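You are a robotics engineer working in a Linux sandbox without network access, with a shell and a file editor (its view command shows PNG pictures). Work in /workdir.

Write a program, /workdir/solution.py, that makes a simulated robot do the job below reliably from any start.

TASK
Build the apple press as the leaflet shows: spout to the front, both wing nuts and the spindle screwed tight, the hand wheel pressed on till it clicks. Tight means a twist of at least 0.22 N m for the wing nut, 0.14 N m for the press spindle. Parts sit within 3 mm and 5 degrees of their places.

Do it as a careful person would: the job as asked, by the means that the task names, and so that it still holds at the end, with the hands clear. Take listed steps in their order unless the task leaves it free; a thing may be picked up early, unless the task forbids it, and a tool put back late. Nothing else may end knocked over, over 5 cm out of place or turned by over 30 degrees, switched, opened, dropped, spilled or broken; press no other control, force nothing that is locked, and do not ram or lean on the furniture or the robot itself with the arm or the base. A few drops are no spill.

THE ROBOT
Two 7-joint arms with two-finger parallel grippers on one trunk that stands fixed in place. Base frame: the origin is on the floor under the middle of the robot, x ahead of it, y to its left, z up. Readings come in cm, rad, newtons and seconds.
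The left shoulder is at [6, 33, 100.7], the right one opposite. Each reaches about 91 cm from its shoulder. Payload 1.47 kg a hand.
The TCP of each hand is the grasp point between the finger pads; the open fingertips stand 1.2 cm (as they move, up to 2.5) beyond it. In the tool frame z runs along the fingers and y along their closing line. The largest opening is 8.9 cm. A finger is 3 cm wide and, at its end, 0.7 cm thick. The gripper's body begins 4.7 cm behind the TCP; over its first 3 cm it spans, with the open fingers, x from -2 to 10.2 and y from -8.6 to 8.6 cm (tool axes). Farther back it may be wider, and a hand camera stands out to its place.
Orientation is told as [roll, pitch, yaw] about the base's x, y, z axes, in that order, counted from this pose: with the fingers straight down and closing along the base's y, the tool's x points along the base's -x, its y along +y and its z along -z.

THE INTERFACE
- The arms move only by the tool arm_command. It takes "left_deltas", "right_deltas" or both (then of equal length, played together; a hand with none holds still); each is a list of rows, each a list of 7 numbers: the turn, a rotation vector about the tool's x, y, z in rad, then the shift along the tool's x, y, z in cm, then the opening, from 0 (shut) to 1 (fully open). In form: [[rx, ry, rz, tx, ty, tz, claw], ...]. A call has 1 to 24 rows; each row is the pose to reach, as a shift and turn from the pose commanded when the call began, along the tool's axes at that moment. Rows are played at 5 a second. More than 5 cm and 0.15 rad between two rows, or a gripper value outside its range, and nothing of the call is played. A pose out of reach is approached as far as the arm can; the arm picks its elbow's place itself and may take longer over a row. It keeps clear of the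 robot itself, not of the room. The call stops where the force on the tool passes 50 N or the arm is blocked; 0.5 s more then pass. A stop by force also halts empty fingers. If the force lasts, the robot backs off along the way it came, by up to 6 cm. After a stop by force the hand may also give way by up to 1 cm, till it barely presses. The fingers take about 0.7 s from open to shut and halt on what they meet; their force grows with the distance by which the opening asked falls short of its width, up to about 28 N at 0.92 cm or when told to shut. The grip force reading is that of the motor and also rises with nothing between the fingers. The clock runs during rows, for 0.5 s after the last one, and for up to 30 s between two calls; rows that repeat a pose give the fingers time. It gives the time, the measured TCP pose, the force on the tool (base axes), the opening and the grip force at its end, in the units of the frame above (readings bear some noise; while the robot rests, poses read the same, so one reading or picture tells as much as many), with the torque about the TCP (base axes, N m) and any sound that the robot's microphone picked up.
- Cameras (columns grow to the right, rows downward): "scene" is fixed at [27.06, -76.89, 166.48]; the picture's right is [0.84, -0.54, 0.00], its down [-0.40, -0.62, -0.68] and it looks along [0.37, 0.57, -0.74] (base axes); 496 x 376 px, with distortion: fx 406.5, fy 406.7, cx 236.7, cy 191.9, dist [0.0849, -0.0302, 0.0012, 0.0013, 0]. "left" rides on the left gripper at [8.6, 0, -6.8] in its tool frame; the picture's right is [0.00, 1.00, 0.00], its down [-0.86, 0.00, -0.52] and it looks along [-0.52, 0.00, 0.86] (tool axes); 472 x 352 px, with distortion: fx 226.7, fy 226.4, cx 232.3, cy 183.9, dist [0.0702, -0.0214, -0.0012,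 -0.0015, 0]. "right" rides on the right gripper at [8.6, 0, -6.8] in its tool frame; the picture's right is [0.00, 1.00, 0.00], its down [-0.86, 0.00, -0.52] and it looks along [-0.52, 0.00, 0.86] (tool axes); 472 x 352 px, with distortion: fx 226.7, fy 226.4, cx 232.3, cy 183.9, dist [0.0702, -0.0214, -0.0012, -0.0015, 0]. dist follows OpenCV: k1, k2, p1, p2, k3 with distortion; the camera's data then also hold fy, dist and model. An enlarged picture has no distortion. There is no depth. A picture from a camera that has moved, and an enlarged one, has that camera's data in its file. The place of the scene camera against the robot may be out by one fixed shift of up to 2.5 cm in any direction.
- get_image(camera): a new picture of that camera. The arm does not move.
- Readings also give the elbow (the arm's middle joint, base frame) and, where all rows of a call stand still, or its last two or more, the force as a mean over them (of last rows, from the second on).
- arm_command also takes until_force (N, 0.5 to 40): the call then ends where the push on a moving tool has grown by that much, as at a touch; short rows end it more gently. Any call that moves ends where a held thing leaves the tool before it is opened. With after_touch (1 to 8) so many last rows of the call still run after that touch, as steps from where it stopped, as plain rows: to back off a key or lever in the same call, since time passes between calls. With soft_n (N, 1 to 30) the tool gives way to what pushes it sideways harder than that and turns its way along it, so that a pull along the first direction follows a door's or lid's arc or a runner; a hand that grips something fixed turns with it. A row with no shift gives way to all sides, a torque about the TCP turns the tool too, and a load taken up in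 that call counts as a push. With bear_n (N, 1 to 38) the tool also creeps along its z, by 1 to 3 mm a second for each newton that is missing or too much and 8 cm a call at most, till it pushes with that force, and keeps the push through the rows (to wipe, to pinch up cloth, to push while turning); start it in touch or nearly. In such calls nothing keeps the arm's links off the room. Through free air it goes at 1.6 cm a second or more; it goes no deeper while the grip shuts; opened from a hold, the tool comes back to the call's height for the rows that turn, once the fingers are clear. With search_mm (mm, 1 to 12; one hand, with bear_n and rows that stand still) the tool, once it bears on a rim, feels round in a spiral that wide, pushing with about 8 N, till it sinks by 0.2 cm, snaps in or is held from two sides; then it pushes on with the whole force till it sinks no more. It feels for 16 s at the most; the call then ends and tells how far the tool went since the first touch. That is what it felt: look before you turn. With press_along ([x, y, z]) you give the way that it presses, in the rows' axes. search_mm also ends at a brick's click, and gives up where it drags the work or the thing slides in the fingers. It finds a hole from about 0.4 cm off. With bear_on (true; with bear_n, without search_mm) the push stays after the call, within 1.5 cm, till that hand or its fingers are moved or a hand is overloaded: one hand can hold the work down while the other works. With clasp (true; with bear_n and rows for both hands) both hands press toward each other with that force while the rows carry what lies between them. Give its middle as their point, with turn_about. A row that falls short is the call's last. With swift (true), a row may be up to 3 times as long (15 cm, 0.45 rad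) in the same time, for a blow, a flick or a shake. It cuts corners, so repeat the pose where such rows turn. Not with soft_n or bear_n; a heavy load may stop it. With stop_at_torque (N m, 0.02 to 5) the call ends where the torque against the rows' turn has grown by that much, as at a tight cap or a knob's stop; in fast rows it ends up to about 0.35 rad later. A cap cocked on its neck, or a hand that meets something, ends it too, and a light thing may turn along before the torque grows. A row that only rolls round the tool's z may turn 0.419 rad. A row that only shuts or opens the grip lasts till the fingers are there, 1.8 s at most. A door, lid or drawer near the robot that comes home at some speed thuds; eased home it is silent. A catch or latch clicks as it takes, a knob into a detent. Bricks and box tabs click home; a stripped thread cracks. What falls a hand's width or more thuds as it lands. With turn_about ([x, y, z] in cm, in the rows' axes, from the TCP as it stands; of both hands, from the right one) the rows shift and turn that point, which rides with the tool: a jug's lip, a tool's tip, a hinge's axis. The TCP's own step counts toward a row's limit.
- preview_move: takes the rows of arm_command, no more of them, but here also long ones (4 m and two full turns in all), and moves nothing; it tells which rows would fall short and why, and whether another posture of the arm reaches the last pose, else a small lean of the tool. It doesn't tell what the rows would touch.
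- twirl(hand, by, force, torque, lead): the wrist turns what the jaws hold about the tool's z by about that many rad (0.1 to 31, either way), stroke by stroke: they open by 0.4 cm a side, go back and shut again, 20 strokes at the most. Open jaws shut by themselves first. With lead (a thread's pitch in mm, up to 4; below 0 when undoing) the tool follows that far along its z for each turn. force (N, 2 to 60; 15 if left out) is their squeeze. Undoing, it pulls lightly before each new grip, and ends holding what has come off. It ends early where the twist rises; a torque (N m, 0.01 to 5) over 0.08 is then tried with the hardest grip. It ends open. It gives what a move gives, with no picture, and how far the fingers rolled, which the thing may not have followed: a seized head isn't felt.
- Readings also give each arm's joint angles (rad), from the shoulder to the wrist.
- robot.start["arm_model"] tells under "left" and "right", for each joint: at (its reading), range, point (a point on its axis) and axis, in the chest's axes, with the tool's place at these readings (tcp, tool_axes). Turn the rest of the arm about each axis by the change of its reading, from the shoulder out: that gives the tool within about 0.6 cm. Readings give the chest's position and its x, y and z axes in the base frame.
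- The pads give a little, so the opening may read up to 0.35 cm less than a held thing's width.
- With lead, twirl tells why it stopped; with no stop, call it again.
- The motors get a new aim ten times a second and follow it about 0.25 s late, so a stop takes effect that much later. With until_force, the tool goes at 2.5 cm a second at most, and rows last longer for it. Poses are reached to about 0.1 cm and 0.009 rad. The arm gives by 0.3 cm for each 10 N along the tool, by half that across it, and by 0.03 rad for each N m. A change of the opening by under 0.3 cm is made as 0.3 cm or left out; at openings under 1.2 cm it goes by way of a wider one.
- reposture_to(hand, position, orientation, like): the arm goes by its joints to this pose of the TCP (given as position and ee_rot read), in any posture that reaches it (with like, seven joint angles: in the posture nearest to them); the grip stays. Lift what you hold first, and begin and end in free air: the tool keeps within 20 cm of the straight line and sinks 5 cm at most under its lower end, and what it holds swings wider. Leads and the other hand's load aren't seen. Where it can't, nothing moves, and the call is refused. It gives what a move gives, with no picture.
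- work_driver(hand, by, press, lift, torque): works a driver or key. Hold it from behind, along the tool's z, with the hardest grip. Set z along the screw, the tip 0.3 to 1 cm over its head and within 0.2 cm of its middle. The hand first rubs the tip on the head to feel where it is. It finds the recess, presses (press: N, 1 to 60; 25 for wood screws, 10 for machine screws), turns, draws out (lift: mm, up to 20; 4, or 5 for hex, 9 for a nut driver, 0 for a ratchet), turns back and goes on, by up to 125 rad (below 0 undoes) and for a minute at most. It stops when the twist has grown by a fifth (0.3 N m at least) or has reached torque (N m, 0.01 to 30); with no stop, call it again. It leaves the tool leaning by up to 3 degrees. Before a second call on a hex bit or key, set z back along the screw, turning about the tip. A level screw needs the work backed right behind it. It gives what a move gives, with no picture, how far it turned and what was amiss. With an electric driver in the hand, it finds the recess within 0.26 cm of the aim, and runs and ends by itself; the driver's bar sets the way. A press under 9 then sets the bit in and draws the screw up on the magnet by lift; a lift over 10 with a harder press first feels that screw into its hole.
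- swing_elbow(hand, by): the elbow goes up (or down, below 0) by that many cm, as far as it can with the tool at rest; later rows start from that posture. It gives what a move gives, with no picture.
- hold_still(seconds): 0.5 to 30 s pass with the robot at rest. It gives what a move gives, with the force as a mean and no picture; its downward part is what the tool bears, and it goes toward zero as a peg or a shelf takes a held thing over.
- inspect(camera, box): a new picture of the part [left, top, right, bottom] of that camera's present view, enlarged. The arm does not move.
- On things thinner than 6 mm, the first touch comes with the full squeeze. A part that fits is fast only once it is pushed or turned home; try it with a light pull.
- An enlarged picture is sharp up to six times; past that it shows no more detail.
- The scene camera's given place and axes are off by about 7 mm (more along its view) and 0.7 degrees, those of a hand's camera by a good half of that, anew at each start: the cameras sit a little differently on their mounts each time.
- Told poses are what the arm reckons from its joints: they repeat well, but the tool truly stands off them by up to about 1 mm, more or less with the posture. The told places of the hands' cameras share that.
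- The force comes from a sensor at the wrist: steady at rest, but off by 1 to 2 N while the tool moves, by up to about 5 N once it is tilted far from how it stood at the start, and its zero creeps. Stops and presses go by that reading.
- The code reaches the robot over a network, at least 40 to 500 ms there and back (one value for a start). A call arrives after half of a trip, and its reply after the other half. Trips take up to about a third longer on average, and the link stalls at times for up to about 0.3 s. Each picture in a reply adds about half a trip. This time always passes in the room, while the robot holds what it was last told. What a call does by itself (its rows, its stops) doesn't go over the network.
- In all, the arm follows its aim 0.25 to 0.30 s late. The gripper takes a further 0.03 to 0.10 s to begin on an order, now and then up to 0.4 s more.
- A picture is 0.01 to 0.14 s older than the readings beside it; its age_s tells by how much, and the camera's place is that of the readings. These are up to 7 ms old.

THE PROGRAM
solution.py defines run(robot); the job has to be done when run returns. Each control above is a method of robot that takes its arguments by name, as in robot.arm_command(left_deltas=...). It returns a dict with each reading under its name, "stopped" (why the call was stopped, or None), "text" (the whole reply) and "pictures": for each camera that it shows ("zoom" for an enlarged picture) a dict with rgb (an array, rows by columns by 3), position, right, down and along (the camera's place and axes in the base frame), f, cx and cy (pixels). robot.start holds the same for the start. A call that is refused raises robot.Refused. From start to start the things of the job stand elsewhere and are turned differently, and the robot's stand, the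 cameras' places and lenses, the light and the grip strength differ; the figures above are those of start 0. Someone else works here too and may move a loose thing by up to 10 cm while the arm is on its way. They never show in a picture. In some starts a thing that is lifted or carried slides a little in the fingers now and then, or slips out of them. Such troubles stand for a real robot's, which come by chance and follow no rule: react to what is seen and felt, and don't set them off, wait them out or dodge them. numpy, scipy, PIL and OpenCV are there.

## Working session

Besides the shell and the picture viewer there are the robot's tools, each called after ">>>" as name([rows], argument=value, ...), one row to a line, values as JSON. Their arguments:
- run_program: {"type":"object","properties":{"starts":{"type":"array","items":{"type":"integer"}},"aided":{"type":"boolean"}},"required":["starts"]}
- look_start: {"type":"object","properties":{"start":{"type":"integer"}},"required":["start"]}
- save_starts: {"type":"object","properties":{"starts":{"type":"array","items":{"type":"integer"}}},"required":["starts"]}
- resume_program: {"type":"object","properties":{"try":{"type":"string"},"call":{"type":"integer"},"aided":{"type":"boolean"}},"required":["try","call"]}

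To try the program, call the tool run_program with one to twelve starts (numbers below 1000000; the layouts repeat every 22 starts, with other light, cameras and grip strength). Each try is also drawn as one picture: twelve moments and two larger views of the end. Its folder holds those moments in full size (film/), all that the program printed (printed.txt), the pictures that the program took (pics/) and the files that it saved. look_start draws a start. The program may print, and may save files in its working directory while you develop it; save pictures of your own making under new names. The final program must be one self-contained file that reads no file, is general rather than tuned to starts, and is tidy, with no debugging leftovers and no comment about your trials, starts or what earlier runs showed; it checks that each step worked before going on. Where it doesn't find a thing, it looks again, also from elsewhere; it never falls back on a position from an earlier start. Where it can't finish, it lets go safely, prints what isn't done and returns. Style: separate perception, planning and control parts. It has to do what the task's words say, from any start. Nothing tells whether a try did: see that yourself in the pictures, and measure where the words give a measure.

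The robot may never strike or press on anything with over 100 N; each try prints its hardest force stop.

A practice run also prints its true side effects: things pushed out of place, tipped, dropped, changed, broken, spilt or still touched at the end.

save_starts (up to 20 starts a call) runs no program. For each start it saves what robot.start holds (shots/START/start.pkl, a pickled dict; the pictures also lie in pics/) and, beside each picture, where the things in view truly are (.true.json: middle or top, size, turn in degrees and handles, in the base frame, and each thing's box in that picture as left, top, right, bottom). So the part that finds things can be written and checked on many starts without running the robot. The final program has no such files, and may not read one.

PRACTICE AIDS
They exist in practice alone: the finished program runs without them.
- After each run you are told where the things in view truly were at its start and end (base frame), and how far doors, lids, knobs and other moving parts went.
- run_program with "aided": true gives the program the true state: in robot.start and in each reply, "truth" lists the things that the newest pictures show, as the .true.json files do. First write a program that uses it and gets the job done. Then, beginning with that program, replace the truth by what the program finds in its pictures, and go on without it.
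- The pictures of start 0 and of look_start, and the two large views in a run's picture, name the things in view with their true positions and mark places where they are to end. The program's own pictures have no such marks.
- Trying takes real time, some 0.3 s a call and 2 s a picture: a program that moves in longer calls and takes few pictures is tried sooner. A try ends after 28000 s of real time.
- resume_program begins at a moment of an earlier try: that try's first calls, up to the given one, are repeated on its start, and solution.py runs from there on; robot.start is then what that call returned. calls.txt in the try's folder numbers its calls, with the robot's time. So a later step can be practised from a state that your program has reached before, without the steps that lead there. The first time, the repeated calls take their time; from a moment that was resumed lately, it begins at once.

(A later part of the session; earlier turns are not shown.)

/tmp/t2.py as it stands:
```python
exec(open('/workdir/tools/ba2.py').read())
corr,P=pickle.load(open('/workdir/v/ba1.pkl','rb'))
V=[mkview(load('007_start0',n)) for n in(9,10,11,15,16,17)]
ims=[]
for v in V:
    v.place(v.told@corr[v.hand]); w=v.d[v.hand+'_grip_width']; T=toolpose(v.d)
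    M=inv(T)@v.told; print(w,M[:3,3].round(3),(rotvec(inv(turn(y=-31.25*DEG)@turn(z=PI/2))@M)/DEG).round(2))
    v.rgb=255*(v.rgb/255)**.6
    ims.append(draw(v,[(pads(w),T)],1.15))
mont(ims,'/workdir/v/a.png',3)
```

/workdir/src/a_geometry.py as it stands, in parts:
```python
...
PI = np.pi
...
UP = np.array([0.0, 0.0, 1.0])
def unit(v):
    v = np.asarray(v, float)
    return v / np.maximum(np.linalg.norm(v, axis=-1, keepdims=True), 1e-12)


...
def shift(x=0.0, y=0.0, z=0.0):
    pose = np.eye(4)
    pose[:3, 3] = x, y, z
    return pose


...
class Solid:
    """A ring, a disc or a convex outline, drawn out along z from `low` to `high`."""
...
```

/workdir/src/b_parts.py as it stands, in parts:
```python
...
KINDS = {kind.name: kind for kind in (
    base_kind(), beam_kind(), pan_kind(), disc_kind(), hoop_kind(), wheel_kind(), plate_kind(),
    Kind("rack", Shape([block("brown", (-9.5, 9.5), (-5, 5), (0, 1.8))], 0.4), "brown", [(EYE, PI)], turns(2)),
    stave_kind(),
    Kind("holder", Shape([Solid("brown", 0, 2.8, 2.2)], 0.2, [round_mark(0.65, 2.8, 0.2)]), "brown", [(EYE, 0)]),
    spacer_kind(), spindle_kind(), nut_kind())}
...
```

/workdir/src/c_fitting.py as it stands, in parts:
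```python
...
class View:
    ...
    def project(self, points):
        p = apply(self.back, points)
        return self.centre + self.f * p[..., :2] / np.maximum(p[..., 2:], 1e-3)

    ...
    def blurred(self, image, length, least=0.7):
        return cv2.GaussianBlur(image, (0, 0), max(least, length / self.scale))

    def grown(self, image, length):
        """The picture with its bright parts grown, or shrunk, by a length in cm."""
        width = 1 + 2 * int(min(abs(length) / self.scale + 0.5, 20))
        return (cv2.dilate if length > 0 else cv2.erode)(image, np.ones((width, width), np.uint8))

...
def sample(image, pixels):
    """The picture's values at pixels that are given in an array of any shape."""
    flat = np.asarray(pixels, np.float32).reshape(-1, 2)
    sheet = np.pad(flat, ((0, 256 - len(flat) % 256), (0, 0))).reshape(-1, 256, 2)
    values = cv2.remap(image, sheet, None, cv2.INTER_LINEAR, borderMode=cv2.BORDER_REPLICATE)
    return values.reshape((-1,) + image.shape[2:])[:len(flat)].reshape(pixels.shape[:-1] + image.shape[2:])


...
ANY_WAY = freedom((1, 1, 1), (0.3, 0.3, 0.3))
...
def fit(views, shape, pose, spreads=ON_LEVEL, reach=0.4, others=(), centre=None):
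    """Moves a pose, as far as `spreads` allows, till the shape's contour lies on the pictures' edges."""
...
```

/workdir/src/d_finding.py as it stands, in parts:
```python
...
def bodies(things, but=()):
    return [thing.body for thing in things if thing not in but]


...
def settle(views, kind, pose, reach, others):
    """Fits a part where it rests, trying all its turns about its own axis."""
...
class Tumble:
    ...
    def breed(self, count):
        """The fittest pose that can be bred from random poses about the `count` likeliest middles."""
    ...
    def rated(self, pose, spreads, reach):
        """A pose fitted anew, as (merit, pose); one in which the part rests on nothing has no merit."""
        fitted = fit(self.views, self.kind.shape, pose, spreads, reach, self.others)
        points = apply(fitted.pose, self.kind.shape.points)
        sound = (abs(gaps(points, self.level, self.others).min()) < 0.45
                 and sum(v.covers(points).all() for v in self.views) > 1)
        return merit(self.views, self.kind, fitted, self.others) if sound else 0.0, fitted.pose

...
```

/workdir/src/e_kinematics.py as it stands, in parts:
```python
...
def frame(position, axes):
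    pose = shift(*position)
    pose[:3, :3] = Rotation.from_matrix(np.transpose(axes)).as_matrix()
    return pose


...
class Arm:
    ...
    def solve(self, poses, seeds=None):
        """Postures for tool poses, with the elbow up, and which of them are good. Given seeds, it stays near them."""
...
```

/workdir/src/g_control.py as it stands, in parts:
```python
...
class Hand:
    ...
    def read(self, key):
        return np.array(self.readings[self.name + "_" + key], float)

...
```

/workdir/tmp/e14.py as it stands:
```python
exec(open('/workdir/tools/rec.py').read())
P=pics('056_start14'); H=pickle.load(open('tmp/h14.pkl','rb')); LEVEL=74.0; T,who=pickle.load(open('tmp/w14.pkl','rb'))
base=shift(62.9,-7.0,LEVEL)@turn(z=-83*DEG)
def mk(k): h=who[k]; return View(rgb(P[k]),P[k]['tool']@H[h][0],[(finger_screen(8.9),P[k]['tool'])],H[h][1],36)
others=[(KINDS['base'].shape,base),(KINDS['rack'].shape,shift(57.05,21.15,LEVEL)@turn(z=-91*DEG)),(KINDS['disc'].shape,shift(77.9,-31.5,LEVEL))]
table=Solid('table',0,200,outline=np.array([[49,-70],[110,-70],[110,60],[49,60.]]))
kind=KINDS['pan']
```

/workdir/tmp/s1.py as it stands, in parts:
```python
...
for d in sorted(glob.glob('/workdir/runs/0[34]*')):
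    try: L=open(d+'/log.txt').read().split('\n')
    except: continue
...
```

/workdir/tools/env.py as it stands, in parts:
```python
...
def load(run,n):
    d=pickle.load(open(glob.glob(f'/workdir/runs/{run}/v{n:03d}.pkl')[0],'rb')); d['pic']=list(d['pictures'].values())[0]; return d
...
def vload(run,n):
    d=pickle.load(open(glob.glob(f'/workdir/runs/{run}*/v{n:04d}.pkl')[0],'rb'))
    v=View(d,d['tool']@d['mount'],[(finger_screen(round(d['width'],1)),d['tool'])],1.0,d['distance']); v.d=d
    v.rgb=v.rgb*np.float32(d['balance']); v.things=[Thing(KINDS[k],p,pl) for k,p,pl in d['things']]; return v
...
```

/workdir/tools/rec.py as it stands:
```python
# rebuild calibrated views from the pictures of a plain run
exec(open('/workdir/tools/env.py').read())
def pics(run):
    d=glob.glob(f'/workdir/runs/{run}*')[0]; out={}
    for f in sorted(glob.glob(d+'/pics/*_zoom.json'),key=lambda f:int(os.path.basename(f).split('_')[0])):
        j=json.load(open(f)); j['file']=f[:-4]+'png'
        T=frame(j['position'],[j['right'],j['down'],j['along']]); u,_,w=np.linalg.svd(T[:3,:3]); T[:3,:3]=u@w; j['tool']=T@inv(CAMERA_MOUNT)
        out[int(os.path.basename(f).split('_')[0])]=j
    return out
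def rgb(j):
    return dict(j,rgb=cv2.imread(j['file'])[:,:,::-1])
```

View /workdir/tmp/m.png

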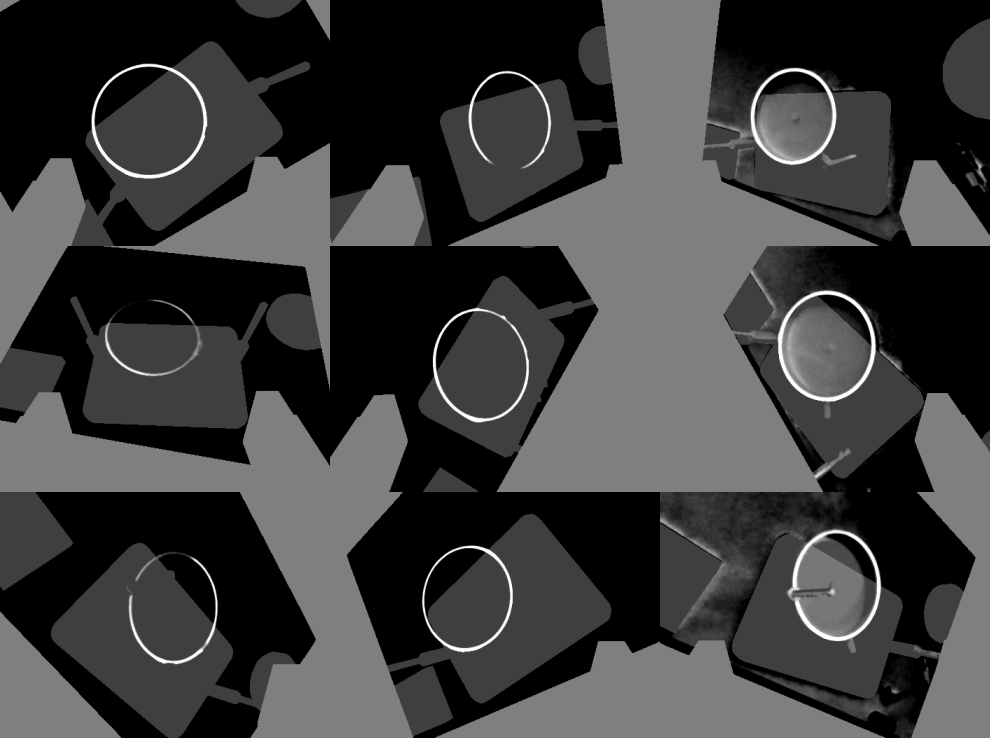

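```bash
cd /workdir && grep -H -i 'slipped\|shifted in the hand' runs/*/printed.txt | sed 's/runs\///; s/\/printed.txt//' | cut -c1-110 | sort | uniq -c | head -60; ls dev; cat dev/t2.py; sed -n 1,75p dev/hooks.py
```

```text
      1 033_start7:cross beam: the beam slipped
      1 034_start11:first spacer: the spacer slipped
      1 034_start11:hand wheel: the wheel slipped
      1 036_start9:spindle: the spindle slipped
      1 040_start27:cross beam: the beam slipped
      1 040_start27:hand wheel: the wheel slipped
      1 040_start32:basket disc: the disc slipped
      1 040_start32:basket hoop: the hoop slipped
      1 040_start32:cross beam: the beam slipped
      1 040_start32:juice pan: the pan slipped
      1 041_start45:stave 4: the stave slipped
      1 043_start45:basket hoop: the hoop slipped
      4 044_start31:stave 1: the stave slipped
      4 045_start31:stave 1: the stave slipped
      3 046_start31:stave 1: the stave slipped
      1 047_start31:stave 6: the stave slipped
      2 048_start31:stave 1: the stave slipped
      1 048_start31:stave 8: the stave slipped
      2 049_start31:stave 1: the stave slipped
      1 049_start31:stave 8: the stave slipped
      2 050_start31:stave 1: the stave slipped
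      1 051_start44:basket hoop: the hoop slipped
      1 051_start48:pressing plate: the plate slipped
      1 053_start44:second wing nut: the nut slipped
      1 055_start44:second wing nut: the nut slipped
      1 056_start14:juice pan: the pan slipped
_m.py
_main.py
_state.py
axis.py
e1.py
e2.py
hooks.py
t1.py
t10.py
t2.py
t3.py
t4.py
t9.py
verify.py
def run(robot):
    robot, st = prepare(robot)
    A = Assembly(robot); m = A.mover; restore(m, st)
    try:
        if not st:
            m.unfold(); A.lookout.get_bearings(); snapshot(m, 'found')
            for t in A.scene.things: say('have', t.kind.name, ps(t.pose), vs_truth(t))
        taken = []
        for step in A.steps:
            placed = [t for t in A.scene.of(step.part, True) if t not in taken]
            if not placed: break
            goal = A.scene.one(step.host).pose @ step.place if step.host else placed[0].pose
            t = min(placed, key=lambda t: gap(t.pose, goal)[0]); taken.append(t)
            A.fitted[step] = A.finished[step] = t; t.host = A.scene.one(step.host) if step.host else None
        A.go_on(); A.withdraw()
    except (Trouble, SystemExit) as e:
        import traceback; say('END', repr(e), [f.name + ':%d' % f.lineno for f in traceback.extract_tb(e.__traceback__)][-4:])
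    print('undone', [s.title for s in A.undone()][:1], 'cpu %.0f' % time.process_time())


# ---- development hooks ----
import pickle, time, base64, zlib
np.set_printoptions(suppress=True, linewidth=220, precision=3)
class Dev:
    calls = 0; n = 0; truth = {}; keep = True; log = None; full = None
def say(*a):
    t = ' '.join(str(x) for x in a)
    if Dev.log is None: Dev.log = open('log.txt', 'w')
    Dev.log.write('[%d] %s\n' % (Dev.calls, t)); Dev.log.flush()
class Spy:
    def __init__(s, robot): s._r = robot; s.start = robot.start; s.Refused = robot.Refused; s.note(robot.start)
    def note(s, reply):
        if reply.get('truth'): Dev.truth = reply['truth']
    def __getattr__(s, name):
        f = getattr(s._r, name)
        def g(**k):
            Dev.calls += 1
            try: r = f(**k)
            except s._r.Refused as e:
                say('REFUSED', name, e); raise
            s.note(r)
            h = k.get('hand') or ('left' if 'left_deltas' in k else 'right' if 'right_deltas' in k else None)
            if h:
                if Dev.full is None: Dev.full = open('full.txt', 'w')
                rows = k.get(h + '_deltas')
                Dev.full.write('[%d] t%.1f %s %s %s -> %s %s w%s F%s T%s g%s\n' % (Dev.calls, r['t'], h[0], name[:4], ('n%d %s' % (len(rows), np.round(rows[-1], 3))) if rows else '', r[h + '_position'], r[h + '_ee_rot'], r[h + '_grip_width'], r[h + '_ft_force'], r[h + '_ft_torque'], r[h + '_gripper_force'])); Dev.full.flush()
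            lines = [l for l in r.get('text', '').split('\n') if l and not l.startswith(('left_', 'right_', 'chest', 't:', 'truth')) and 'joints allow a turn' not in l and 'times; it has an f' not in l]
            if lines:
                say(name, {a: b for a, b in k.items() if 'deltas' not in a and a not in ('position', 'orientation', 'like')}, '->', ' | '.join(lines).replace("the force on the tool changed by as much as was asked; the commanded pose now lies on the row's line, as far along as the tool got", 'TOUCH')[:420])
            return r
        return g
def true_poses(name):
    out = []
    for t in Dev.truth or []:
        if t['name'].split()[-1] == name:
            P = shift(*t['centre'][:2], t['foot_top_z'][0]) @ turn(z=t['yaw'] * DEG)
            out.append((P @ shift(0, 1.6) if name == 'pan' else P, t))
    return out
def vs_truth(thing, pose=None):
    pose = thing.pose if pose is None else pose
    T = true_poses(thing.kind.name)
    if not T: return ''
    mid = apply(pose, thing.kind.shape.middle)
    if thing.kind.name == 'pan': mid = apply(pose, (0, -1.6, 1.2))
    P, t = min(T, key=lambda e: np.linalg.norm(np.array(e[1]['centre']) - mid))
    per = {'disc': 45, 'wheel': 72, 'pan': 360, 'base': 360}.get(thing.kind.name, 180)
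    return 'err %s yaw %.1f (true tilt %s)' % (np.round(mid - t['centre'], 2), wrap(yaw_of(pose) / DEG - t['yaw'], per), t.get('tilt'))
def ps(p): return '%s y%.1f t%.1f' % (np.round(p[:3, 3], 2), yaw_of(p) / DEG, tilt_of(p) / DEG)
def dp(a, b):
    return '%s %s' % (np.round(b[:3, 3] - a[:3, 3], 3), np.round(rotvec(b @ inv(a)) / DEG, 2))
def overlay(view, items, tag):
    if not Dev.keep: return
    im = cv2.resize(np.clip(view.rgb[:, :, ::-1], 0, 255).astype('u1'), None, fx=1, fy=1)
    for sh, po in items:
        P, _ = view.contour(sh, po, [o for o in items if o[1] is not po])
        for x, y in view.project(P): cv2.circle(im, (int(round(x * 16)), int(round(y * 16))), 8, (0, 255, 0), -1, cv2.LINE_AA, 4)
    cv2.putText(im, '%d %s' % (Dev.calls, tag), (3, 14), cv2.FONT_HERSHEY_SIMPLEX, 0.5, (0, 255, 255), 1)
    cv2.imwrite('o%04d_%s.jpg' % (Dev.calls, tag), im, [cv2.IMWRITE_JPEG_QUALITY, 88])
_look = Hand.look
def look(self, *a, **k):
    v = Dev.view = _look(self, *a, **k)
    if Dev.keep:
        pickle.dump(dict(rgb=np.clip(v.rgb / np.float32(self.balance) + .5, 0, 255).astype('u1'), f=v.f, cx=v.centre[0], cy=v.centre[1], tool=self.pose, mount=self.mount, balance=self.balance, width=self.width, distance=v.scale * v.f,
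                         things=[(t.kind.name, t.pose, t.placed) for t in Dev.scene.things], truth=Dev.truth), open('v%04d.pkl' % Dev.calls, 'wb'))
    return v
Hand.look = look
_refit = Lookout.refit
def refit(self, hand, thing, *a, **k):
    v, f = _refit(self, hand, thing, *a, **k)
    say('refit', thing.kind.name, 'sup %.2f n%d' % (f.support, f.count), dp(thing.pose, f.pose), vs_truth(thing, f.pose))
    overlay(v, [(thing.kind.shape, f.pose)] + bodies(self.scene.things, [thing]), 'fit_' + thing.kind.name)
    return v, f
Lookout.refit = refit
```

```bash
cd /workdir && cat src/f_planning.py | sed -n 1,440p
```

```text
# ======================================================================================
# Planning: grips, places and routes
# ======================================================================================

FAR = 3.0
LEAST_CLEARANCE = 0.12
ROOMY, TIGHT = (0.8, 0.45), (0.8, 0.45, LEAST_CLEARANCE)
TRANSIT_CLEARANCE = 1.3
HOVER = 1.5
LOOSE_HEIGHT = 8.0
LAST_TURN = 1.0


class Trouble(Exception):
    """Something did not go as planned; the step may be tried again."""


class Lost(Trouble):
    """A thing is not where it was thought to be."""

    def __init__(self, thing, how="is not where it was"):
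        super().__init__("the %s %s" % (thing.kind.name, how))
        self.thing = thing


@dataclass
class Scene:
    """What is known of the room: the table's height and outline, and the things on it."""
    level: float = 74.0
    table: Solid = None
    things: list = field(default_factory=list)

    def of(self, name, placed=None):
        return [t for t in self.things if t.kind.name == name and placed in (None, t.placed)]

    def one(self, name):
        if not self.of(name):
            raise Trouble("the %s is missing" % name)
        return self.of(name)[0]

    def lacks(self, kind):
        return kind.count - len(self.of(kind.name))

    def guests(self, host):
        """All that stands in or on a thing."""
        return [guest for thing in self.things if thing.host is host for guest in [thing] + self.guests(thing)]

    def move(self, thing, pose):
        """Gives a thing a new pose, and takes its guests along."""
        change = pose @ inv(thing.pose)
        for moved in [thing] + self.guests(thing):
            moved.pose = change @ moved.pose


def clearance(balls, obstacles, level=-np.inf):
    """Per set of balls, the least distance to the obstacles and the table, up to FAR."""
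    flat = balls.reshape(-1, 4)
    if not len(flat):
        return np.zeros(balls.shape[:-2])
    centres, radii = flat[:, :3], flat[:, 3]
    least = np.minimum(FAR, centres[:, 2] - radii - level)
    low, high = (centres - radii[:, None]).min(0), (centres + radii[:, None]).max(0)
    for shape, pose in obstacles:
        middle = apply(pose, shape.middle)
        if np.linalg.norm(middle - np.clip(middle, low, high)) > shape.extent + FAR:
            continue
        local = apply(inv(pose), centres)
        near = np.flatnonzero((np.abs(local - shape.middle) - shape.half).max(1) - radii < least)
        if len(near):
            least[near] = np.minimum(least[near], shape.distance(local[near]) - radii[near])
    return least.reshape(balls.shape[:-1]).min(-1)


def hand_with(opening, load=None):
    """The balls of the hand and of what it holds; `load` is (shape, its pose in the tool frame)."""
    balls = hand_balls(round(min(opening, FULL_OPENING), 1))
    if load is None:
        return balls
    points = apply(load[1], thinned(load[0].points, 400))
    return np.vstack([balls, np.pad(points, ((0, 0), (0, 1)))])


@dataclass
class Grip:
    """The tool's pose in a part's frame while the jaws are shut on one of its sites."""
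    tool: np.ndarray
    site: Site
    cost: float


@functools.lru_cache(None)
def grips_of(name):
    kind, grips = KINDS[name], []
    for site in kind.sites:
        steps = int(site.askew / (7.5 * DEG) + 0.01)
        for tilt, (rank, depth), offset in itertools.product(
                7.5 * DEG * np.arange(-steps, steps + 1), enumerate(site.depths), site.offsets):
            tool = (site.at @ turn(y=tilt) @ shift(-np.sign(tilt) * offset, 0, fingertip(site.width) - depth)
                    @ turn(y=PI))
            balls = carried(tool, hand_with(site.width + 0.5))
            if (tilt or not offset) and clearance(balls, [(kind.shape, EYE)]) > LEAST_CLEARANCE:
                grips += [Grip(tool @ flip, site, site.cost + 0.5 * rank + abs(offset)) for flip in turns(2)]
    return grips


@dataclass
class Berth:
    """A pose in which a part stays put. It goes in and out along the vertical, over the length `entry`.

    `host` is the thing that fixes that pose, and `upright` asks for a tool that points straight down.
    A part that is let go leaning falls into the pose `fallen`.
    """
    pose: np.ndarray
    entry: float = 0.0
    host: Thing = None
    upright: bool = False
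    fallen: np.ndarray = None

    @property
    def rest(self):
        return self.pose if self.fallen is None else self.fallen


@dataclass
class Hold:
    """How a hand takes a part from a berth or leaves it there; the open hand comes and goes along `away`."""
    hand: str
    grip: Grip
    tool: np.ndarray
    joints: np.ndarray
    opening: float
    away: np.ndarray

    @property
    def part(self):
        return self.tool @ inv(self.grip.tool)

    @property
    def standoff(self):
        return shift(*self.away) @ self.tool


class Holds:
    """All the ways in which the hands reach a part in one berth. Collisions are checked on demand."""

    STANDOFF = 5.0

    def __init__(self, arms, scene, thing, berth, banned=()):
        self.arms, self.level, self.berth = arms, scene.level, berth
        self.others, self.itself = bodies(scene.things, [thing]), [(thing.kind.shape, berth.pose)]
        self.grips = grips_of(thing.kind.name)
        tools = berth.pose @ np.array(thing.kind.twins)[:, None] @ np.array([g.tool for g in self.grips])
        index = np.tile(np.arange(len(self.grips)), len(thing.kind.twins))
        tools = tools.reshape(-1, 4, 4)
        tilt = np.arccos(np.clip(-tools[:, 2, 2], -1, 1))
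        sight = np.arccos(-(tools @ CAMERA_MOUNT)[:, 2, 2].clip(-1, 1))
        cost = (np.array([g.cost for g in self.grips])[index] + 0.5 * (tilt / (30 * DEG)) ** 2
                + 2.0 * ramp(sight, 40 * DEG, 80 * DEG))
        keep = np.flatnonzero(tilt < (2.5 if berth.upright else 62) * DEG)
        columns = []
        for number, (hand, arm) in enumerate(arms.items()):
            joints, good = arm.solve(tools[keep])
            for tool in (tool for other, tool in banned if other == hand):
                good &= (np.abs(tools[keep] - tool)[:, :3].max(1) > (0.7, 0.7, 0.1, 2.0)).any(1)
            raised = joints.copy()
            raised[good], good[good] = arm.solve(shifted(tools[keep][good], UP * (berth.entry + 3.0)), joints[good])
            good &= np.abs(raised - joints).max(1) < 0.3 + 0.06 * berth.entry
            _, headroom = arm.solve(shifted(tools[keep][good], UP * (berth.entry + 10.0)), raised[good])
            rows = keep[good]
            strain = np.maximum(arm.strain(joints[good]), arm.strain(raised[good])) + 1.5 * ~headroom
            columns.append((number * len(self.grips) + index[rows], tools[rows], joints[good], cost[rows] + strain))
        self.keys, self.tools, self.joints, self.costs = (np.concatenate(c) for c in zip(*columns))
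        self.checked = {}

    def cheapest(self):
        """Per pair of hand and grip: the least cost that is not yet ruled out, and the row that has it."""
        costs, rows = np.full(len(self.arms) * len(self.grips), np.inf), np.zeros(len(self.arms) * len(self.grips), int)
        order = np.argsort(-self.costs, kind="stable")
        costs[self.keys[order]], rows[self.keys[order]] = self.costs[order], order
        return costs, rows

    def check(self, row):
        """The hold of a row, or None if the hand would touch something; the row's cost is brought up to date."""
        if row not in self.checked:
            self.checked[row], extra = self._checked(row)
            self.costs[row] += extra
        return self.checked[row]

    def _checked(self, row):
        number, index = divmod(self.keys[row], len(self.grips))
        hand, grip, tool, joints = list(self.arms)[number], self.grips[index], self.tools[row], self.joints[row]
        arm, width = self.arms[hand], grip.site.width
        rises = np.arange(0, self.berth.entry + HOVER, 0.7)[:, None] * UP
        shut = carried(shifted(tool, rises), hand_with(width))
        if (clearance(shut[0], self.others, self.level) < LEAST_CLEARANCE
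                or clearance(arm.forearm(joints[None]), self.others, self.level)[0] < 0.5):
            return None, np.inf
        room = clearance(shut, self.others).min()
        if room < LEAST_CLEARANCE:
            return None, np.inf
        best, cost = None, np.inf
        ways = [-tool[:3, 2]] + ([UP, unit(UP - tool[:3, 2])] if tool[2, 2] > -0.99 else [])
        for (rank, play), (turned, way) in itertools.product(enumerate((2.4, 1.4, 0.7)), enumerate(ways)):
            least = 0.35 * rank + 0.3 * turned
            if least >= cost:
                continue
            opening, away = min(width + play, FULL_OPENING), self.STANDOFF * way
            balls = carried(shifted(tool, np.linspace(0, 1, 8)[:, None] ** 1.3 * away), hand_with(opening))
            side = min(room, clearance(balls, self.others).min())
            value = least + 2.5 * ramp(side, 0.9, LEAST_CLEARANCE)
            if (value < cost and min(side, clearance(balls, self.itself, self.level).min()) > LEAST_CLEARANCE
                    and reaches_along(arm, joints, tool, away)):
                best, cost = Hold(hand, grip, tool, joints, opening, away), value
        return best, cost

    def best(self):
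        """The cheapest hold that is free."""
        while len(self.costs) and np.isfinite(self.costs.min()):
            row = np.argmin(self.costs)
            if row in self.checked:
                return self.checked[row]
            self.check(row)
        return None


def reaches_along(arm, joints, tool, offset):
    """Whether the arm can shift the tool by an offset without a great change of posture."""
    ends, good = arm.solve(shifted(tool, offset), joints)
    return good[0] and np.abs(ends[0] - joints).max() < 0.15 + 0.06 * np.linalg.norm(offset)


def room_at(arm, postures, balls, obstacles, floor):
    """Per posture, the clearance of the hand and the forearm."""
    tools = arm.chain(postures)[0]
    return clearance(np.concatenate([carried(tools, balls), arm.forearm(postures)], 1), obstacles, floor)


def swing_is_free(arm, first, last, balls, obstacles, floor):
    """Whether all joints can turn at once from one posture to another."""
    count = 3 + int(np.abs(last - first) @ (65, 65, 55, 55, 35, 35, 14) / 1.5)
    postures = np.linspace(first, last, count)
    return all(room_at(arm, part, balls, obstacles, floor).min() > TRANSIT_CLEARANCE
               for part in (postures[count // 2:][:1], postures[::6], postures))


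@dataclass
class Move:
    """One hand takes a part from one berth to another without changing its grip."""
    take: Hold
    leave: Hold
    source: Berth
    target: Berth
    cost: float


def direct_move(source, target, limit=np.inf):
    """The cheapest move between two sets of holds, if one costs less than the limit."""
    while True:
        (first, first_rows), (second, second_rows) = source.cheapest(), target.cheapest()
        total = first + second
        keys = np.argsort(total)[:12]
        if total[keys[0]] >= limit:
            return None
        rows = first_rows[keys[0]], second_rows[keys[0]]
        if rows[0] in source.checked and rows[1] in target.checked:
            return Move(source.checked[rows[0]], target.checked[rows[1]], source.berth, target.berth, total[keys[0]])
        for key in keys[total[keys] < min(limit, total[keys[0]] + 0.5)]:
            if source.check(first_rows[key]):
                target.check(second_rows[key])


class Planner:
    """Chooses grips, places for a change of grip, and routes through the scene."""

    GOOD_COST, REGRIP_COST = 7.0, 4.5

    def __init__(self, arms, scene):
        self.arms, self.scene, self.banned = arms, scene, []

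    def holds(self, thing, berth):
        return Holds(self.arms, self.scene, thing, berth, self.banned)

    def berth_of(self, thing):
        """Where a part is now, and how far it has to rise to come free."""
        points, others = apply(thing.pose, thing.kind.shape.points), bodies(self.scene.things, [thing])
        lowest = points[:, 2].min()
        tops = [solid.corners @ pose[2, :3] + pose[2, 3] for shape, pose in others for solid in shape.solids
                if solid.distance(apply(inv(pose), points[points[:, 2] < lowest + 0.3])).min() < 0.1]
        return Berth(thing.pose, max([0.0] + [top.max() - lowest for top in tops]), thing.host)

    def stances_for(self, thing):
        """The ways to set a part down, as (stance, range of yaws, lean, price); it may always lie as it does now."""
        kind, height = thing.kind, (shift(z=-self.scene.level) @ thing.pose)[2]
        ways = [(stance, period, None, 0.0) for stance, period in kind.steady]
        ways += [(stance, period, None, 2.5) for stance, period in kind.stances[len(kind.steady):]
                 if any(np.allclose((stance @ twin)[2], height, atol=0.15) for twin in kind.twins)]
        return ways + [(EYE, 2 * PI, lean, 0.0) for lean in kind.tipped]

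    def spots(self, thing, keep_out=(), per_turn=2):
        """Free berths for a part on the table, near either hand or both, or in its rack or holder; the best first."""
        scene, kind, found = self.scene, thing.kind, []
        others = bodies(scene.things, [thing]) + list(keep_out)
        cells = lattice(2.0, 100, 100, 0) + UP * scene.level
        radii = np.array([np.linalg.norm(cells[:, :2] - arm.shoulder[:2], axis=1) for arm in self.arms.values()])
        keep = (radii.min(0) < 70) & (scene.table.distance(cells) < -0.5)
        cells, radii = cells[keep], radii[:, keep]
        efforts = np.vstack([np.where(radii < 70, ramp(np.abs(radii - 58), 4, 12), np.inf), 5 * ramp(radii.max(0), 60, 100)])
        efforts += 0.8 * ramp(scene.table.distance(cells), -8, -2)
        for stance, period, lean, price in self.stances_for(thing):
            for yaw in np.arange(0, max(period, 0.1) - 0.01, min(max(period, 0.1), PI / 6)):
                pose = turn(z=yaw) @ stance
                middle = apply(pose, kind.shape.middle)
                pose = shift(-middle[0], -middle[1]) @ pose
                points = apply(pose, thinned(kind.shape.points, 120)) + cells[:, None]
                room = clearance(np.pad(points, ((0, 0), (0, 0), (0, 1))), others)
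                inside = scene.table.distance(points.reshape(-1, 3)).reshape(len(cells), -1).max(1) < 0
                around = clearance(np.pad(cells + 3 * UP, ((0, 0), (0, 1)), constant_values=5.0)[:, None], others)
                travel = np.linalg.norm(cells - thing.middle, axis=1)
                for effort in efforts:
                    cost = (price + effort + 2 * ramp(room, FAR, 1.0) + 0.2 * (FAR - around) + 0.012 * travel
                            + np.where(inside & (room > 1.0), 0, np.inf))
                    for _ in range(per_turn):
                        k = np.argmin(cost)
                        if np.isfinite(cost[k]):
                            rest = shift(*cells[k]) @ pose
                            found.append((cost[k], Berth(rest) if lean is None else Berth(rest @ lean, fallen=rest)))
                        cost[np.linalg.norm(cells - cells[k], axis=1) < 9] = np.inf
        for host, pose in sockets(kind, scene.things):
            depth = apply(host.pose, host.kind.shape.points)[:, 2].max() - pose[2, 3]
            if host is not thing.host and not overlaps(kind.shape, shift(z=depth) @ pose, others, 0.1):
                found.append((0.5, Berth(pose, depth, host)))
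        return sorted(found, key=lambda entry: entry[0])

    def routable(self, thing, plan):
        """The move that `plan` gives, planned anew till the loaded hand has a route for it, a roomy one if possible."""
        banned = len(self.banned)
        for roomy in (True, False):
            for _ in range(12):
                if (move := plan()) is None:
                    break
                if (hold := self.obstructed(thing, move, roomy)) is None:
                    return move
                self.ban(hold)
            del self.banned[banned:]
        raise Trouble("no way to move the " + thing.kind.name)

    def obstructed(self, thing, move, roomy):
        """None if the loaded hand has a route for a move, else the hold that is to blame."""
        arm, grip, holds = self.arms[move.take.hand], move.take.grip, (move.take, move.leave)
        balls = hand_with(grip.site.width, (thing.kind.shape, inv(grip.tool)))
        poses = [shift(z=berth.entry + HOVER) @ hold.tool for hold, berth in zip(holds, (move.source, move.target))]
        ends = [(pose, arm.solve(pose, hold.joints)[0][0], balls) for hold, pose in zip(holds, poses)]
        with contextlib.suppress(Trouble):
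            self.route(move.take.hand, *ends, [thing], roomy)
            return None
        obstacles, floor = bodies(self.scene.things, [thing]), self.scene.level + LOOSE_HEIGHT
        headroom = [max([pose[2, 3] for _, pose, _ in self.exits(arm, end, balls, obstacles, floor, ROOMY)], default=0)
                    for end in ends]
        return holds[np.argmin(headroom)]

    def ban(self, hold):
        self.banned.append((hold.hand, hold.tool))

    @contextlib.contextmanager
    def on_trial(self, hold):
        """Bans a hold if there is trouble with it."""
        try:
            yield
        except Trouble:
            self.ban(hold)
            raise

    def easiest(self, things, goal):
        """Which of several equal parts is the easiest to bring to the goal."""
        if len(things) == 1:
            return things[0]
        target, best, cost = self.holds(things[0], goal), None, np.inf
        sources = {thing: self.holds(thing, self.berth_of(thing)) for thing in things}
        for thing, source in sources.items():
            move = direct_move(source, target, cost)
            if move:
                best, cost = thing, move.cost
        return best or min(things, key=lambda t: (sources[t].best() is None, np.linalg.norm(t.middle - goal.pose[:3, 3])))

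    def next_move(self, thing, goal):
        """The first move of the cheapest way to the goal that has at most two changes of grip."""
        source, target = self.holds(thing, self.berth_of(thing)), self.holds(thing, goal)
        best = direct_move(source, target)
        cost = best.cost if best else np.inf
        if cost < self.GOOD_COST or not source.best() or not target.best():
            return best
        onward, reached = [], []
        for price, berth in self.spots(thing):
            stop = self.holds(thing, berth)
            allowed = cost - price - self.REGRIP_COST
            rest = stop if berth.fallen is None else self.holds(thing, Berth(berth.fallen))
            second = direct_move(rest, target, allowed)
            first = direct_move(source, stop, allowed - (second.cost if second else 0))
            if first and second:
                best, cost = first, first.cost + second.cost + price + self.REGRIP_COST
            elif first or second:
                (reached if first else onward).append(((first or second).cost + price, rest if first else stop, first))
            if cost < 1.5 * self.GOOD_COST + self.REGRIP_COST and len(onward) + len(reached) > 8:
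                break
        reached, onward = (sorted(stops, key=lambda entry: entry[0])[:20] for stops in (reached, onward))
        for (before, stop, first), (after, next_stop, _) in itertools.product(reached, onward):
            middle = direct_move(stop, next_stop, cost - before - after - 2 * self.REGRIP_COST)
            if middle:
                best, cost = first, before + after + middle.cost + 2 * self.REGRIP_COST
        return best

    def move_aside(self, thing, keep_out):
        """A move that puts a part on a free spot of the table, away from the given bodies."""
        source, best, cost = self.holds(thing, self.berth_of(thing)), None, np.inf
        for count, (price, berth) in enumerate(self.spots(thing, keep_out)):
            if best and count >= 60:
                break
            lying = tilt_of(berth.rest) > 0.5
            move = direct_move(source, self.holds(thing, berth), cost - price - 3 * lying)
            if move:
                best, cost = move, move.cost + price + 3 * lying
        return best

    def turning_hold(self, thing, seat, site=0):
        """A hold from straight above on one of a screw's sites, which stays free while the screw goes down to its seat."""
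        drop = thing.pose[2, 3] - seat[2, 3]
        holds = self.holds(thing, Berth(shift(z=-drop) @ thing.pose, drop, upright=True))
        centred = np.array([grip.site is thing.kind.sites[site] and abs(grip.tool[2, 2]) > 0.999 for grip in holds.grips])
        holds.costs[~centred[holds.keys % len(holds.grips)]] = np.inf
        for number, arm in enumerate(self.arms.values()):
            rows = holds.keys // len(holds.grips) == number
            rolled, good = arm.solve(holds.tools[rows] @ turn(z=LAST_TURN), holds.joints[rows])
            holds.costs[rows] += arm.strain(rolled) + 5.0 * ~good
        hold = holds.best()
        if hold is None:
            raise Trouble("no hold from which to turn the " + thing.kind.name)
        return replace(hold, tool=shift(z=drop) @ hold.tool)
```

```bash
cd /workdir && sed -n 75,143p dev/hooks.py; cat dev/t10.py dev/t9.py | head -60; cat res10.sh; for r in 045 046 047 048 049 050 051 052 053 054 055; do grep -H '^\[[0-9]*\] tumble' runs/${r}_*/log.txt 2>/dev/null | awk '{print $1,$3,$4}' | sed 's/runs\///; s/\/log.txt//' | tr '\n' ';'; done
```

```text
Lookout.refit = refit
_cg = Lookout.check_grasp
def check_grasp(self, hand, *a, **k):
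    g = hand.grasp; f = _cg(self, hand, *a, **k)
    say('grasp', hand.load.kind.name, 'sup %.2f n%d' % (f.support, f.count), 'tool-frame', dp(g, hand.grasp), 'w', hand.width, vs_truth(hand.load))
    overlay(Dev.view, bodies(self.scene.things), 'held_' + hand.load.kind.name)
    return f
Lookout.check_grasp = check_grasp
_tr = Mover._travel
def _travel(self, hand, goal, joints, *a):
    c = Dev.calls; _tr(self, hand, goal, joints, *a)
    say('travel', hand.name, np.round(goal[:3, 3], 1), 'calls', Dev.calls - c, 'miss', dp(goal, hand.pose), 'dq %.2f' % np.abs(hand.joints - joints).max())
Mover._travel = _travel
def snapshot(mover, tag):
    sc = mover.scene
    st = dict(level=sc.level, table=sc.table.outline, things=[(t.kind.name, t.pose, t.placed) for t in sc.things], hosts=[sc.things.index(t.host) if t.host in sc.things else None for t in sc.things], calls=Dev.calls,
              hands={n: (h.mount, h.balance, h.claw) for n, h in mover.hands.items()}, start={k: v for k, v in Dev.start.items() if k in ('arm_model', 'chest position', 'chest axes')},
              lens={n: h.lens for n, h in mover.hands.items()}, readings={k: v for k, v in mover.readings.items() if k.startswith(('left_', 'right_'))})
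    pickle.dump(st, open('state_%s.pkl' % tag, 'wb')); say('SNAPSHOT', tag)
STATE = None
def prepare(robot):
    robot = Spy(robot)
    st = pickle.loads(zlib.decompress(base64.b64decode(STATE))) if STATE else None
    if st:
        robot.start = {**st['readings'], **robot.start, **st['start'], 'pictures': {n: {**l, 'rgb': np.zeros((352, 472, 3))} for n, l in st['lens'].items()}}
        Dev.calls = st['calls']
    Dev.start = robot.start
    return robot, st
def restore(mover, st):
    Dev.scene = sc = mover.scene
    if st:
        sc.level, sc.table = st['level'], Solid('table', 0, 200, outline=st['table'])
        sc.things += [Thing(KINDS[k], shift(*p[:3, 3]) @ turn(*rotvec(p)), pl) for k, p, pl in st['things']]
        for t, k in zip(sc.things, st.get('hosts', [])): t.host = None if k is None else sc.things[k]
        for n, h in mover.hands.items(): h.mount, h.balance, h.claw = st['hands'][n]

_pt = Hand.pass_through
def pass_through(self, poses, **k):
    q = self.joints
    try: _pt(self, poses, **k)
    except Trouble:
        say('NOT ARRIVED', self.name, ps(self.pose), dp(self.pose, poses[-1]), 'q0', q, 'q', self.joints, 'ik', self.arm.solve(poses[-1])); raise
Hand.pass_through = pass_through
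def wrapped(cls, name, note):
    f = getattr(cls, name)
    def g(self, *a, **k):
        r = f(self, *a, **k); t = note(self, r, *a, **k)
        if t: say(name, t)
        return r
    setattr(cls, name, g)
def ft(h): return '%s %s' % (h.read("ft_force"), h.read("ft_torque"))
wrapped(Handler, 'lower', lambda s, r, hand, pose, entry: '%s proud %.2f %s %s %s' % (hand.load.kind.name, r, dp(pose, hand.load.pose), ft(hand), vs_truth(hand.load)))
wrapped(Hand, 'seek', lambda s, r, *a: ps(s.load.pose) + ft(s))
wrapped(Lookout, 'sight', lambda s, r, hand, thing, *a, **k: None if r else 'NOT SEEN ' + thing.kind.name)
wrapped(Lookout, 'study', lambda s, r, thing: '%s %s %s' % (thing.kind.name, r, ps(s.scene.things[-1].pose if r else thing.pose)))
wrapped(Lookout, 'look_near', lambda s, r, kind, *a: '%s lacks %d' % (kind.name, s.scene.lacks(kind)))
wrapped(Planner, 'routable', lambda s, m, thing, plan: '%s c%.1f %s w%.1f t%.0f>%.0f %s -> %s %s' % (thing.kind.name, m.cost, m.take.hand, m.take.grip.site.width, 180 - tilt_of(m.take.tool) / DEG, 180 - tilt_of(m.leave.tool) / DEG, ps(m.take.part), ps(m.leave.part), m.target.host and m.target.host.kind.name))
wrapped(Assembly, 'fit_part', lambda s, t, step: 'misfit ' + dp(t.host.pose @ shift(z=step.travel) @ step.place, t.pose))
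_work = Assembly.work_on
def work_on(self, step):
    say('=====', step.title, 'cpu %.0f' % time.process_time())
    try: _work(self, step)
    except Trouble as e:
        import traceback; say('TROUBLE', repr(e), [f.name + ':%d' % f.lineno for f in traceback.extract_tb(e.__traceback__)][-4:])
        Dev.troubles += 1
        if Dev.troubles > MAX_TROUBLES: raise SystemExit
        raise
    snapshot(self.mover, step.title.replace(' ', '_'))
    if step.title.replace(' ', '_') == LAST: raise SystemExit
DROPS = {'stave': [(0.5, 0.7, 0.2), (-0.9, -0.6, 1.0)]}
_take = Handler.take
def take(self, thing, move):
    hand = _take(self, thing, move)
    if DROPS.get(thing.kind.name) and (thing.kind.name != 'stave' or move.source.host):
        d = DROPS[thing.kind.name].pop(0)
        if d == 'table':
            self.mover.travel(hand, *self.planner.free_ground(hand.name, hand.pose, hand.balls, [thing]))
            hand.go(hand.aim @ turn(x=0.25))
        else:
            hand.go(shift(z=d[2]) @ hand.aim); hand.go(shift(*d[:2]) @ hand.aim @ turn(x=0.1))
        say('DROP', ps(thing.pose))
        hand.open_to(hand.span + 2.2); hand.call('hold_still', seconds=1.5); hand.shut()
    return hand
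Handler.take = take
MAX_TROUBLES = 12
def run(robot):
    r = robot.get_image(camera='left'); robot.get_image(camera='scene')
    print([ (t['name'], t['centre'], t['yaw'], t.get('tilt')) for t in r['truth'] if t['name'].split()[-1] in ('pan', 'base')])
    print(robot.start['left_position'], robot.start['left_ee_rot'], robot.start['left_grip_width'], robot.start['left_ft_force'], robot.start['left_ft_torque'])
#!/bin/bash
cd /workdir; cat dev/t2.py dev/t10.py > dev/_main.py; ./res.sh $1 $2 $3 dev/_main.py; python3 -c "import solution"
045_start31:[375] stave 0.46;045_start31:[437] stave 0.42;045_start31:[500] stave 0.52;046_start31:[296] stave 0.90;046_start31:[327] stave 0.96;046_start31:[349] stave 0.97;047_start31:[475] stave 0.80;048_start31:[298] stave 0.77;048_start31:[329] stave 0.93;048_start31:[491] stave 0.00;048_start31:[537] stave 0.93;049_start31:[298] stave 0.84;049_start31:[329] stave 0.77;049_start31:[504] stave 0.35;049_start31:[562] stave 0.23;049_start31:[575] stave 0.32;049_start31:[620] stave 0.39;049_start31:[669] stave 0.29;049_start31:[726] stave 0.29;049_start31:[786] stave 0.29;049_start31:[842] stave 0.60;049_start31:[895] stave 0.38;049_start31:[908] stave 0.31;050_start31:[298] stave 0.78;050_start31:[329] stave 0.87;050_start31:[383] stave 0.22;050_start31:[441] stave 0.55;050_start31:[502] stave 0.57;050_start31:[651] stave 0.92;050_start31:[714] stave 0.43;050_start31:[766] stave 0.44;051_start44:[474] hoop 0.95;051_start44:[650] nut 0.72;051_start46:[180] disc 0.89;051_start48:[447] plate 0.87;052_start51:[522] nut 0.55;052_start53:[671] spindle 0.52;053_start44:[650] nut 0.68;053_start44:[670] nut 0.63;054_start44:[650] nut 0.73;055_start44:[650] nut 0.71;055_start44:[687] nut 0.47;
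```

```bash
cd /workdir && cat > tmp/tset.py <<'EOF'
exec(open('tmp/e14.py').read())
import re
def cases():
    out=[]
    for tr in T:
        out.append(('14_%d'%tr[0],[mk(k) for k in tr],KINDS['pan'],np.array([62.,-5,LEVEL]),table,LEVEL,others))
    for run,n in (('046',296),('046',327),('046',349),('047',475),('048',298),('048',329),('049',298),('049',329),('050',298),('050',329),('050',651),('051_start44',474),('051_start44',650),('051_start46',180),('051_start48',447),('052_start53',671),('053',670)):
        d=glob.glob(f'runs/{run}*')[0]; ns=sorted(int(f[-8:-4]) for f in glob.glob(d+'/v*.pkl')); ns=[k for k in ns if k<=n][-3:]
        if len(ns)<3: continue
        name=[l for l in open(d+'/log.txt') if l.startswith('[%d] tumble'%n)][0].split()[2]
        vs=[vload(run,k) for k in ns]
        sts=glob.glob(d+'/state_*.pkl') or glob.glob('runs/*_start%s/state_found.pkl'%d.split('start')[1]); st=pickle.load(open(sts[0],'rb'))
        A=np.zeros((3,3)); b=np.zeros(3)
        for v in vs:
            r=unit(v.pose[:3,:3]@np.array([*(v.size/2-v.centre)/v.f,1])); M=np.eye(3)-np.outer(r,r); A+=M; b+=M@v.eye
        p=np.linalg.solve(A,b); p[2]=st['level']
        out.append((run+'_%d'%n,vs,KINDS[name],p,Solid('table',0,200,outline=st['table']),st['level'],bodies(vs[-1].things)))
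    return out
EOF
cat > tmp/g14.py <<'EOF'
exec(open('tmp/tset.py').read())
class T2(Tumble):
    grow=0; cache=None
    def fitness(self, points, normals, blur):
        room = ndimage.map_coordinates(self.room, np.moveaxis(points - self.corner, 2, 0) / self.STEP, order=1, mode="nearest")
        scores = -0.15 * np.abs(room.min(1))
        for view, image in zip(self.views, self.votes):
            facing = np.maximum((unit(view.eye - points) * normals).sum(2), 0)
            if self.grow: image=np.where((g:=view.grown(image,self.grow*blur))>0.3,g,image)
            scores += (facing * sample(view.blurred(image, blur), view.project(points))).mean(1)
        return scores
sel=int(sys.argv[1])
for i,(tag,vs,kind,p,tab,lev,oth) in enumerate(cases()):
    if i%2!=sel: continue
    tb=T2(vs,kind,p,12,tab,lev,oth); res={}
    for grow in (0,0.5,1):
        tb.grow=grow; res[grow]=[]
        for count in (30,100,300,1000,3000,10000):
            pose=fit(vs,kind.shape,tb.breed(count),ANY_WAY,0.4,oth).pose
            pose=settle(vs,kind,pose,0.15,oth).pose
            res[grow].append(tb.rated(pose,ANY_WAY,0.12)[0])
    print(tag,kind.name,len(tb.middles),' | '.join(' '.join('%2d'%(100*v) for v in r) for r in res.values()),flush=True)
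EOF
(timeout 550 python3 tmp/g14.py 0 > tmp/o0.txt 2>&1 & timeout 550 python3 tmp/g14.py 1 > tmp/o1.txt 2>&1; wait); sort tmp/o0.txt tmp/o1.txt
```

```text
046_296 stave 26943 86 89 86 86 90 86 | 89 90 86 84 86 86 | 86 89 89 89 89 89
046_327 stave 31791 96 87 87 87 87 87 | 92 87 87 87 87 96 | 87 97 96 96 95 95
046_349 stave 31869 97 79 89 89 97 97 | 97 97 84 81 97 97 | 97 97 88 97 97 97
047_475 stave 20173 66 80 73 79 67 73 | 73 73 52 48 60 70 | 73 73 79 70 43 73
048_298 stave 32760 75 67 76 73 75 75 | 75 75 75 75 75 75 | 75 75 76 75 76 76
048_329 stave 31238 41 65 78 71 72 92 | 54 78 73 71 91 91 | 56 91 66 79 77 65
049_298 stave 33165 84 84 84 81 84 84 | 84 84 84 84 84 84 | 84 84 84 84 84 83
049_329 stave 32486 66 75 75 75 68 80 | 77 78 80 72 66 72 | 74 80 77 77 77 80
050_298 stave 33505 79 75 77 74 79 79 | 79 73 79 79 70 77 | 78 79 79 78 77 74
050_329 stave 31234 71 71 75 77 82 83 | 82 84 81 79 81 76 | 74 75 73 82 76 80
050_651 stave 23390 91 77 92 92 92 92 | 71 92  0 91 93 92 | 91 92 92 93 92 91
051_start44_474 hoop 33169 74  0  0  0 65 94 | 94 94 94 94 94 77 | 94 64 94  0 94 94
051_start44_650 nut 12029 38 40 38 45 55 55 | 41 54 72 36 37 37 | 37 34 30 46 39 41
051_start46_180 disc 32567 51  0  0 88 60 40 | 88  0 60 27 39  0 | 25 43 88  0 56 88
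051_start48_447 plate 31651  0 51  0  0  0 46 |  0 87 86  0 43  0 |  0  0 61 87 54  0
052_start53_671 spindle 25401 54 57 46 57 56 57 | 57 56 56 52 55 57 | 56 55 50 56 57 57
053_670 nut 13598 34 37 42 53 37 42 | 39 42 39 38 39 44 |  0 39 39 38 40 34
14_223 pan 67928 82  0  0 26  0 82 | 82 82  0  0  0  0 |  0 82  0  0 82 82
14_265 pan 67928  0  1  0  0  0  0 |  0  0 27 58 40  0 |  0 77  0 77 77 79
14_314 pan 67928  0 38  0  0 74  0 | 28  0  0 69  0 82 |  0 82  0 73 82  0
14_367 pan 67928  0  0  0  0  0  0 |  0  0  0  0  0 55 | 55 84 55  0 84 84
14_407 pan 67928  0  0  0  0  0  0 | 29 80 79 80 39 79 |  0 70 79 79  0 80
14_455 pan 67928  0  0  0  0 82 63 | 28  0  0  0  0 82 |  0 36  0 73 82 82
```

```bash
cd /workdir && cat > tmp/g14.py <<'EOF'
exec(open('tmp/tset.py').read())
class T2(Tumble):
    grow=0
    def fitness(self, points, normals, blur):
        room = ndimage.map_coordinates(self.room, np.moveaxis(points - self.corner, 2, 0) / self.STEP, order=1, mode="nearest")
        scores = -0.15 * np.abs(room.min(1))
        for view, image in zip(self.views, self.votes):
            facing = np.maximum((unit(view.eye - points) * normals).sum(2), 0)
            if self.grow==1: image=np.where((g:=view.grown(image,blur))>0.3,g,image)
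            if self.grow==2: image=view.grown(image,blur)
            scores += (facing * sample(view.blurred(image, blur), view.project(points))).mean(1)
        return scores
    def breed(self, count, stance, first=0.4):
        shape, random = self.kind.shape, self.random
        skin = random.permutation(shape.skin[shape.colours == self.kind.colour])[:90]
        attitudes = Rotation.from_rotvec(random.uniform(-PI,PI,(self.BROOD,1))*UP)*Rotation.from_matrix(stance[:3,:3])
        middles = random.choice(self.middles[:count], self.BROOD)
        for scatter in np.geomspace(first, 0.03, 10):
            axes = attitudes.as_matrix().swapaxes(1, 2)
            scores = self.fitness((skin[:, :3] - shape.middle) @ axes + middles[:, None], skin[:, 3:] @ axes, 0.3 * scatter * shape.extent)
            parents = np.repeat(np.argsort(-scores)[:self.PARENTS], self.BROOD // self.PARENTS)
            best = frame(middles[parents[0]], axes[parents[0]]) @ shift(*-shape.middle)
            attitudes = Rotation.from_rotvec(random.normal(0, scatter, (self.BROOD, 3))) * attitudes[parents]
            middles = middles[parents] + random.normal(0, 0.5 * scatter * shape.extent, (self.BROOD, 3))
        return best
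sel=int(sys.argv[1])
for i,(tag,vs,kind,p,tab,lev,oth) in enumerate(c for c in cases() if c[2].name!='stave'):
    if i%2!=sel: continue
    tb=T2(vs,kind,p,12,tab,lev,oth); res={}
    for grow,first in ((1,0.4),(2,0.4),(1,0.2),(2,0.2)):
        tb.grow=grow; res[grow,first]=[]
        for k,count in enumerate((300,1000,3000,10000,30000,100000)):
            pose=fit(vs,kind.shape,tb.breed(count,kind.stances[k%len(kind.stances)][0],first),ANY_WAY,0.4,oth).pose
            pose=settle(vs,kind,pose,0.15,oth).pose
            res[grow,first].append(tb.rated(pose,ANY_WAY,0.12)[0])
    print(tag,kind.name,' | '.join(' '.join('%2d'%(100*v) for v in r) for r in res.values()),flush=True)
EOF
(timeout 550 python3 tmp/g14.py 0 > tmp/o0.txt 2>&1 & timeout 550 python3 tmp/g14.py 1 > tmp/o1.txt 2>&1; wait); sort tmp/o0.txt tmp/o1.txt; grep -h 'tumble' runs/051_start4[468]/log.txt | cut -c1-220
```

```text
051_start44_474 hoop 94 94 94 94  0 94 | 94 94  0 94 94 94 | 94 94 93 94 94 94 | 94 94 94 94 94 94
051_start44_650 nut 38 45 41  0 72 36 | 49 41 35 39 38  0 | 38 35 41 52 49 72 | 39 67 41 35 33 38
051_start46_180 disc 60 88  0 70 60  0 | 59 88 60 59 69 45 | 44 43 60 76 62 43 |  0 45 87 60 60 59
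051_start48_447 plate 87  0 87  0  0  0 |  0  0 57  0  0  0 |  0  0 86  0 46 87 | 87  0  0 87  0 81
052_start53_671 spindle 54 43 42 57 57 56 | 56 56 55 55 53 48 | 57 53 51 55 56 57 | 57 55 55 46 47 45
053_670 nut 34 31 40 40 40 40 | 38 36 43 35 37 43 | 38 41  0  0 36 30 | 37  0 40 47 40  0
14_223 pan 82 82 69 82 82 82 | 82 82 82 82 82 81 | 82 82 82 82 82 82 | 82 82 82 82 82 82
14_265 pan 78 77 77 77 77 77 | 77 77 77 77 77 77 |  0  0  0 77 77 77 | 46 77  0 77 77 77
14_314 pan 82 82 82 82 82 83 | 82 82 73 75 82 74 | 82 82 73 82 82 82 | 74 83 82 82 82 82
14_367 pan 84 84 84 84 72 84 | 72 80 84 84 84 84 | 84 84 84 72 84 81 | 83 84 74 84 84 84
14_407 pan 78 78 79 79 79 78 | 79 80 79 79 79 79 |  0  0 80 79 79 78 |  0  0 75 79 79 79
14_455 pan 82 82 82 82 81 82 | 68 73 82 82 82 82 | 82 82 74 82 82 82 | 81 82 82 82 73 82
[474] tumble hoop 0.95 [ 85.27 -52.93  73.94] y50.8 t0.3 [ 85.261 -52.931  74.751] [ 0.004 -0.004  1.   ] []
[650] tumble nut 0.72 [ 60.73 -36.04  74.91] y80.7 t89.9 [ 59.624 -35.855  74.913] [-0.291 -0.957  0.002] []
[180] tumble disc 0.89 [ 88.1  -35.92  73.95] y91.1 t0.6 [ 88.084 -35.912  75.546] [-0.002 -0.011  1.   ] []
[447] tumble plate 0.87 [74.36  2.5  73.95] y-103.3 t0.1 [74.363  2.502 77.052] [0.002 0.    1.   ] []
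```

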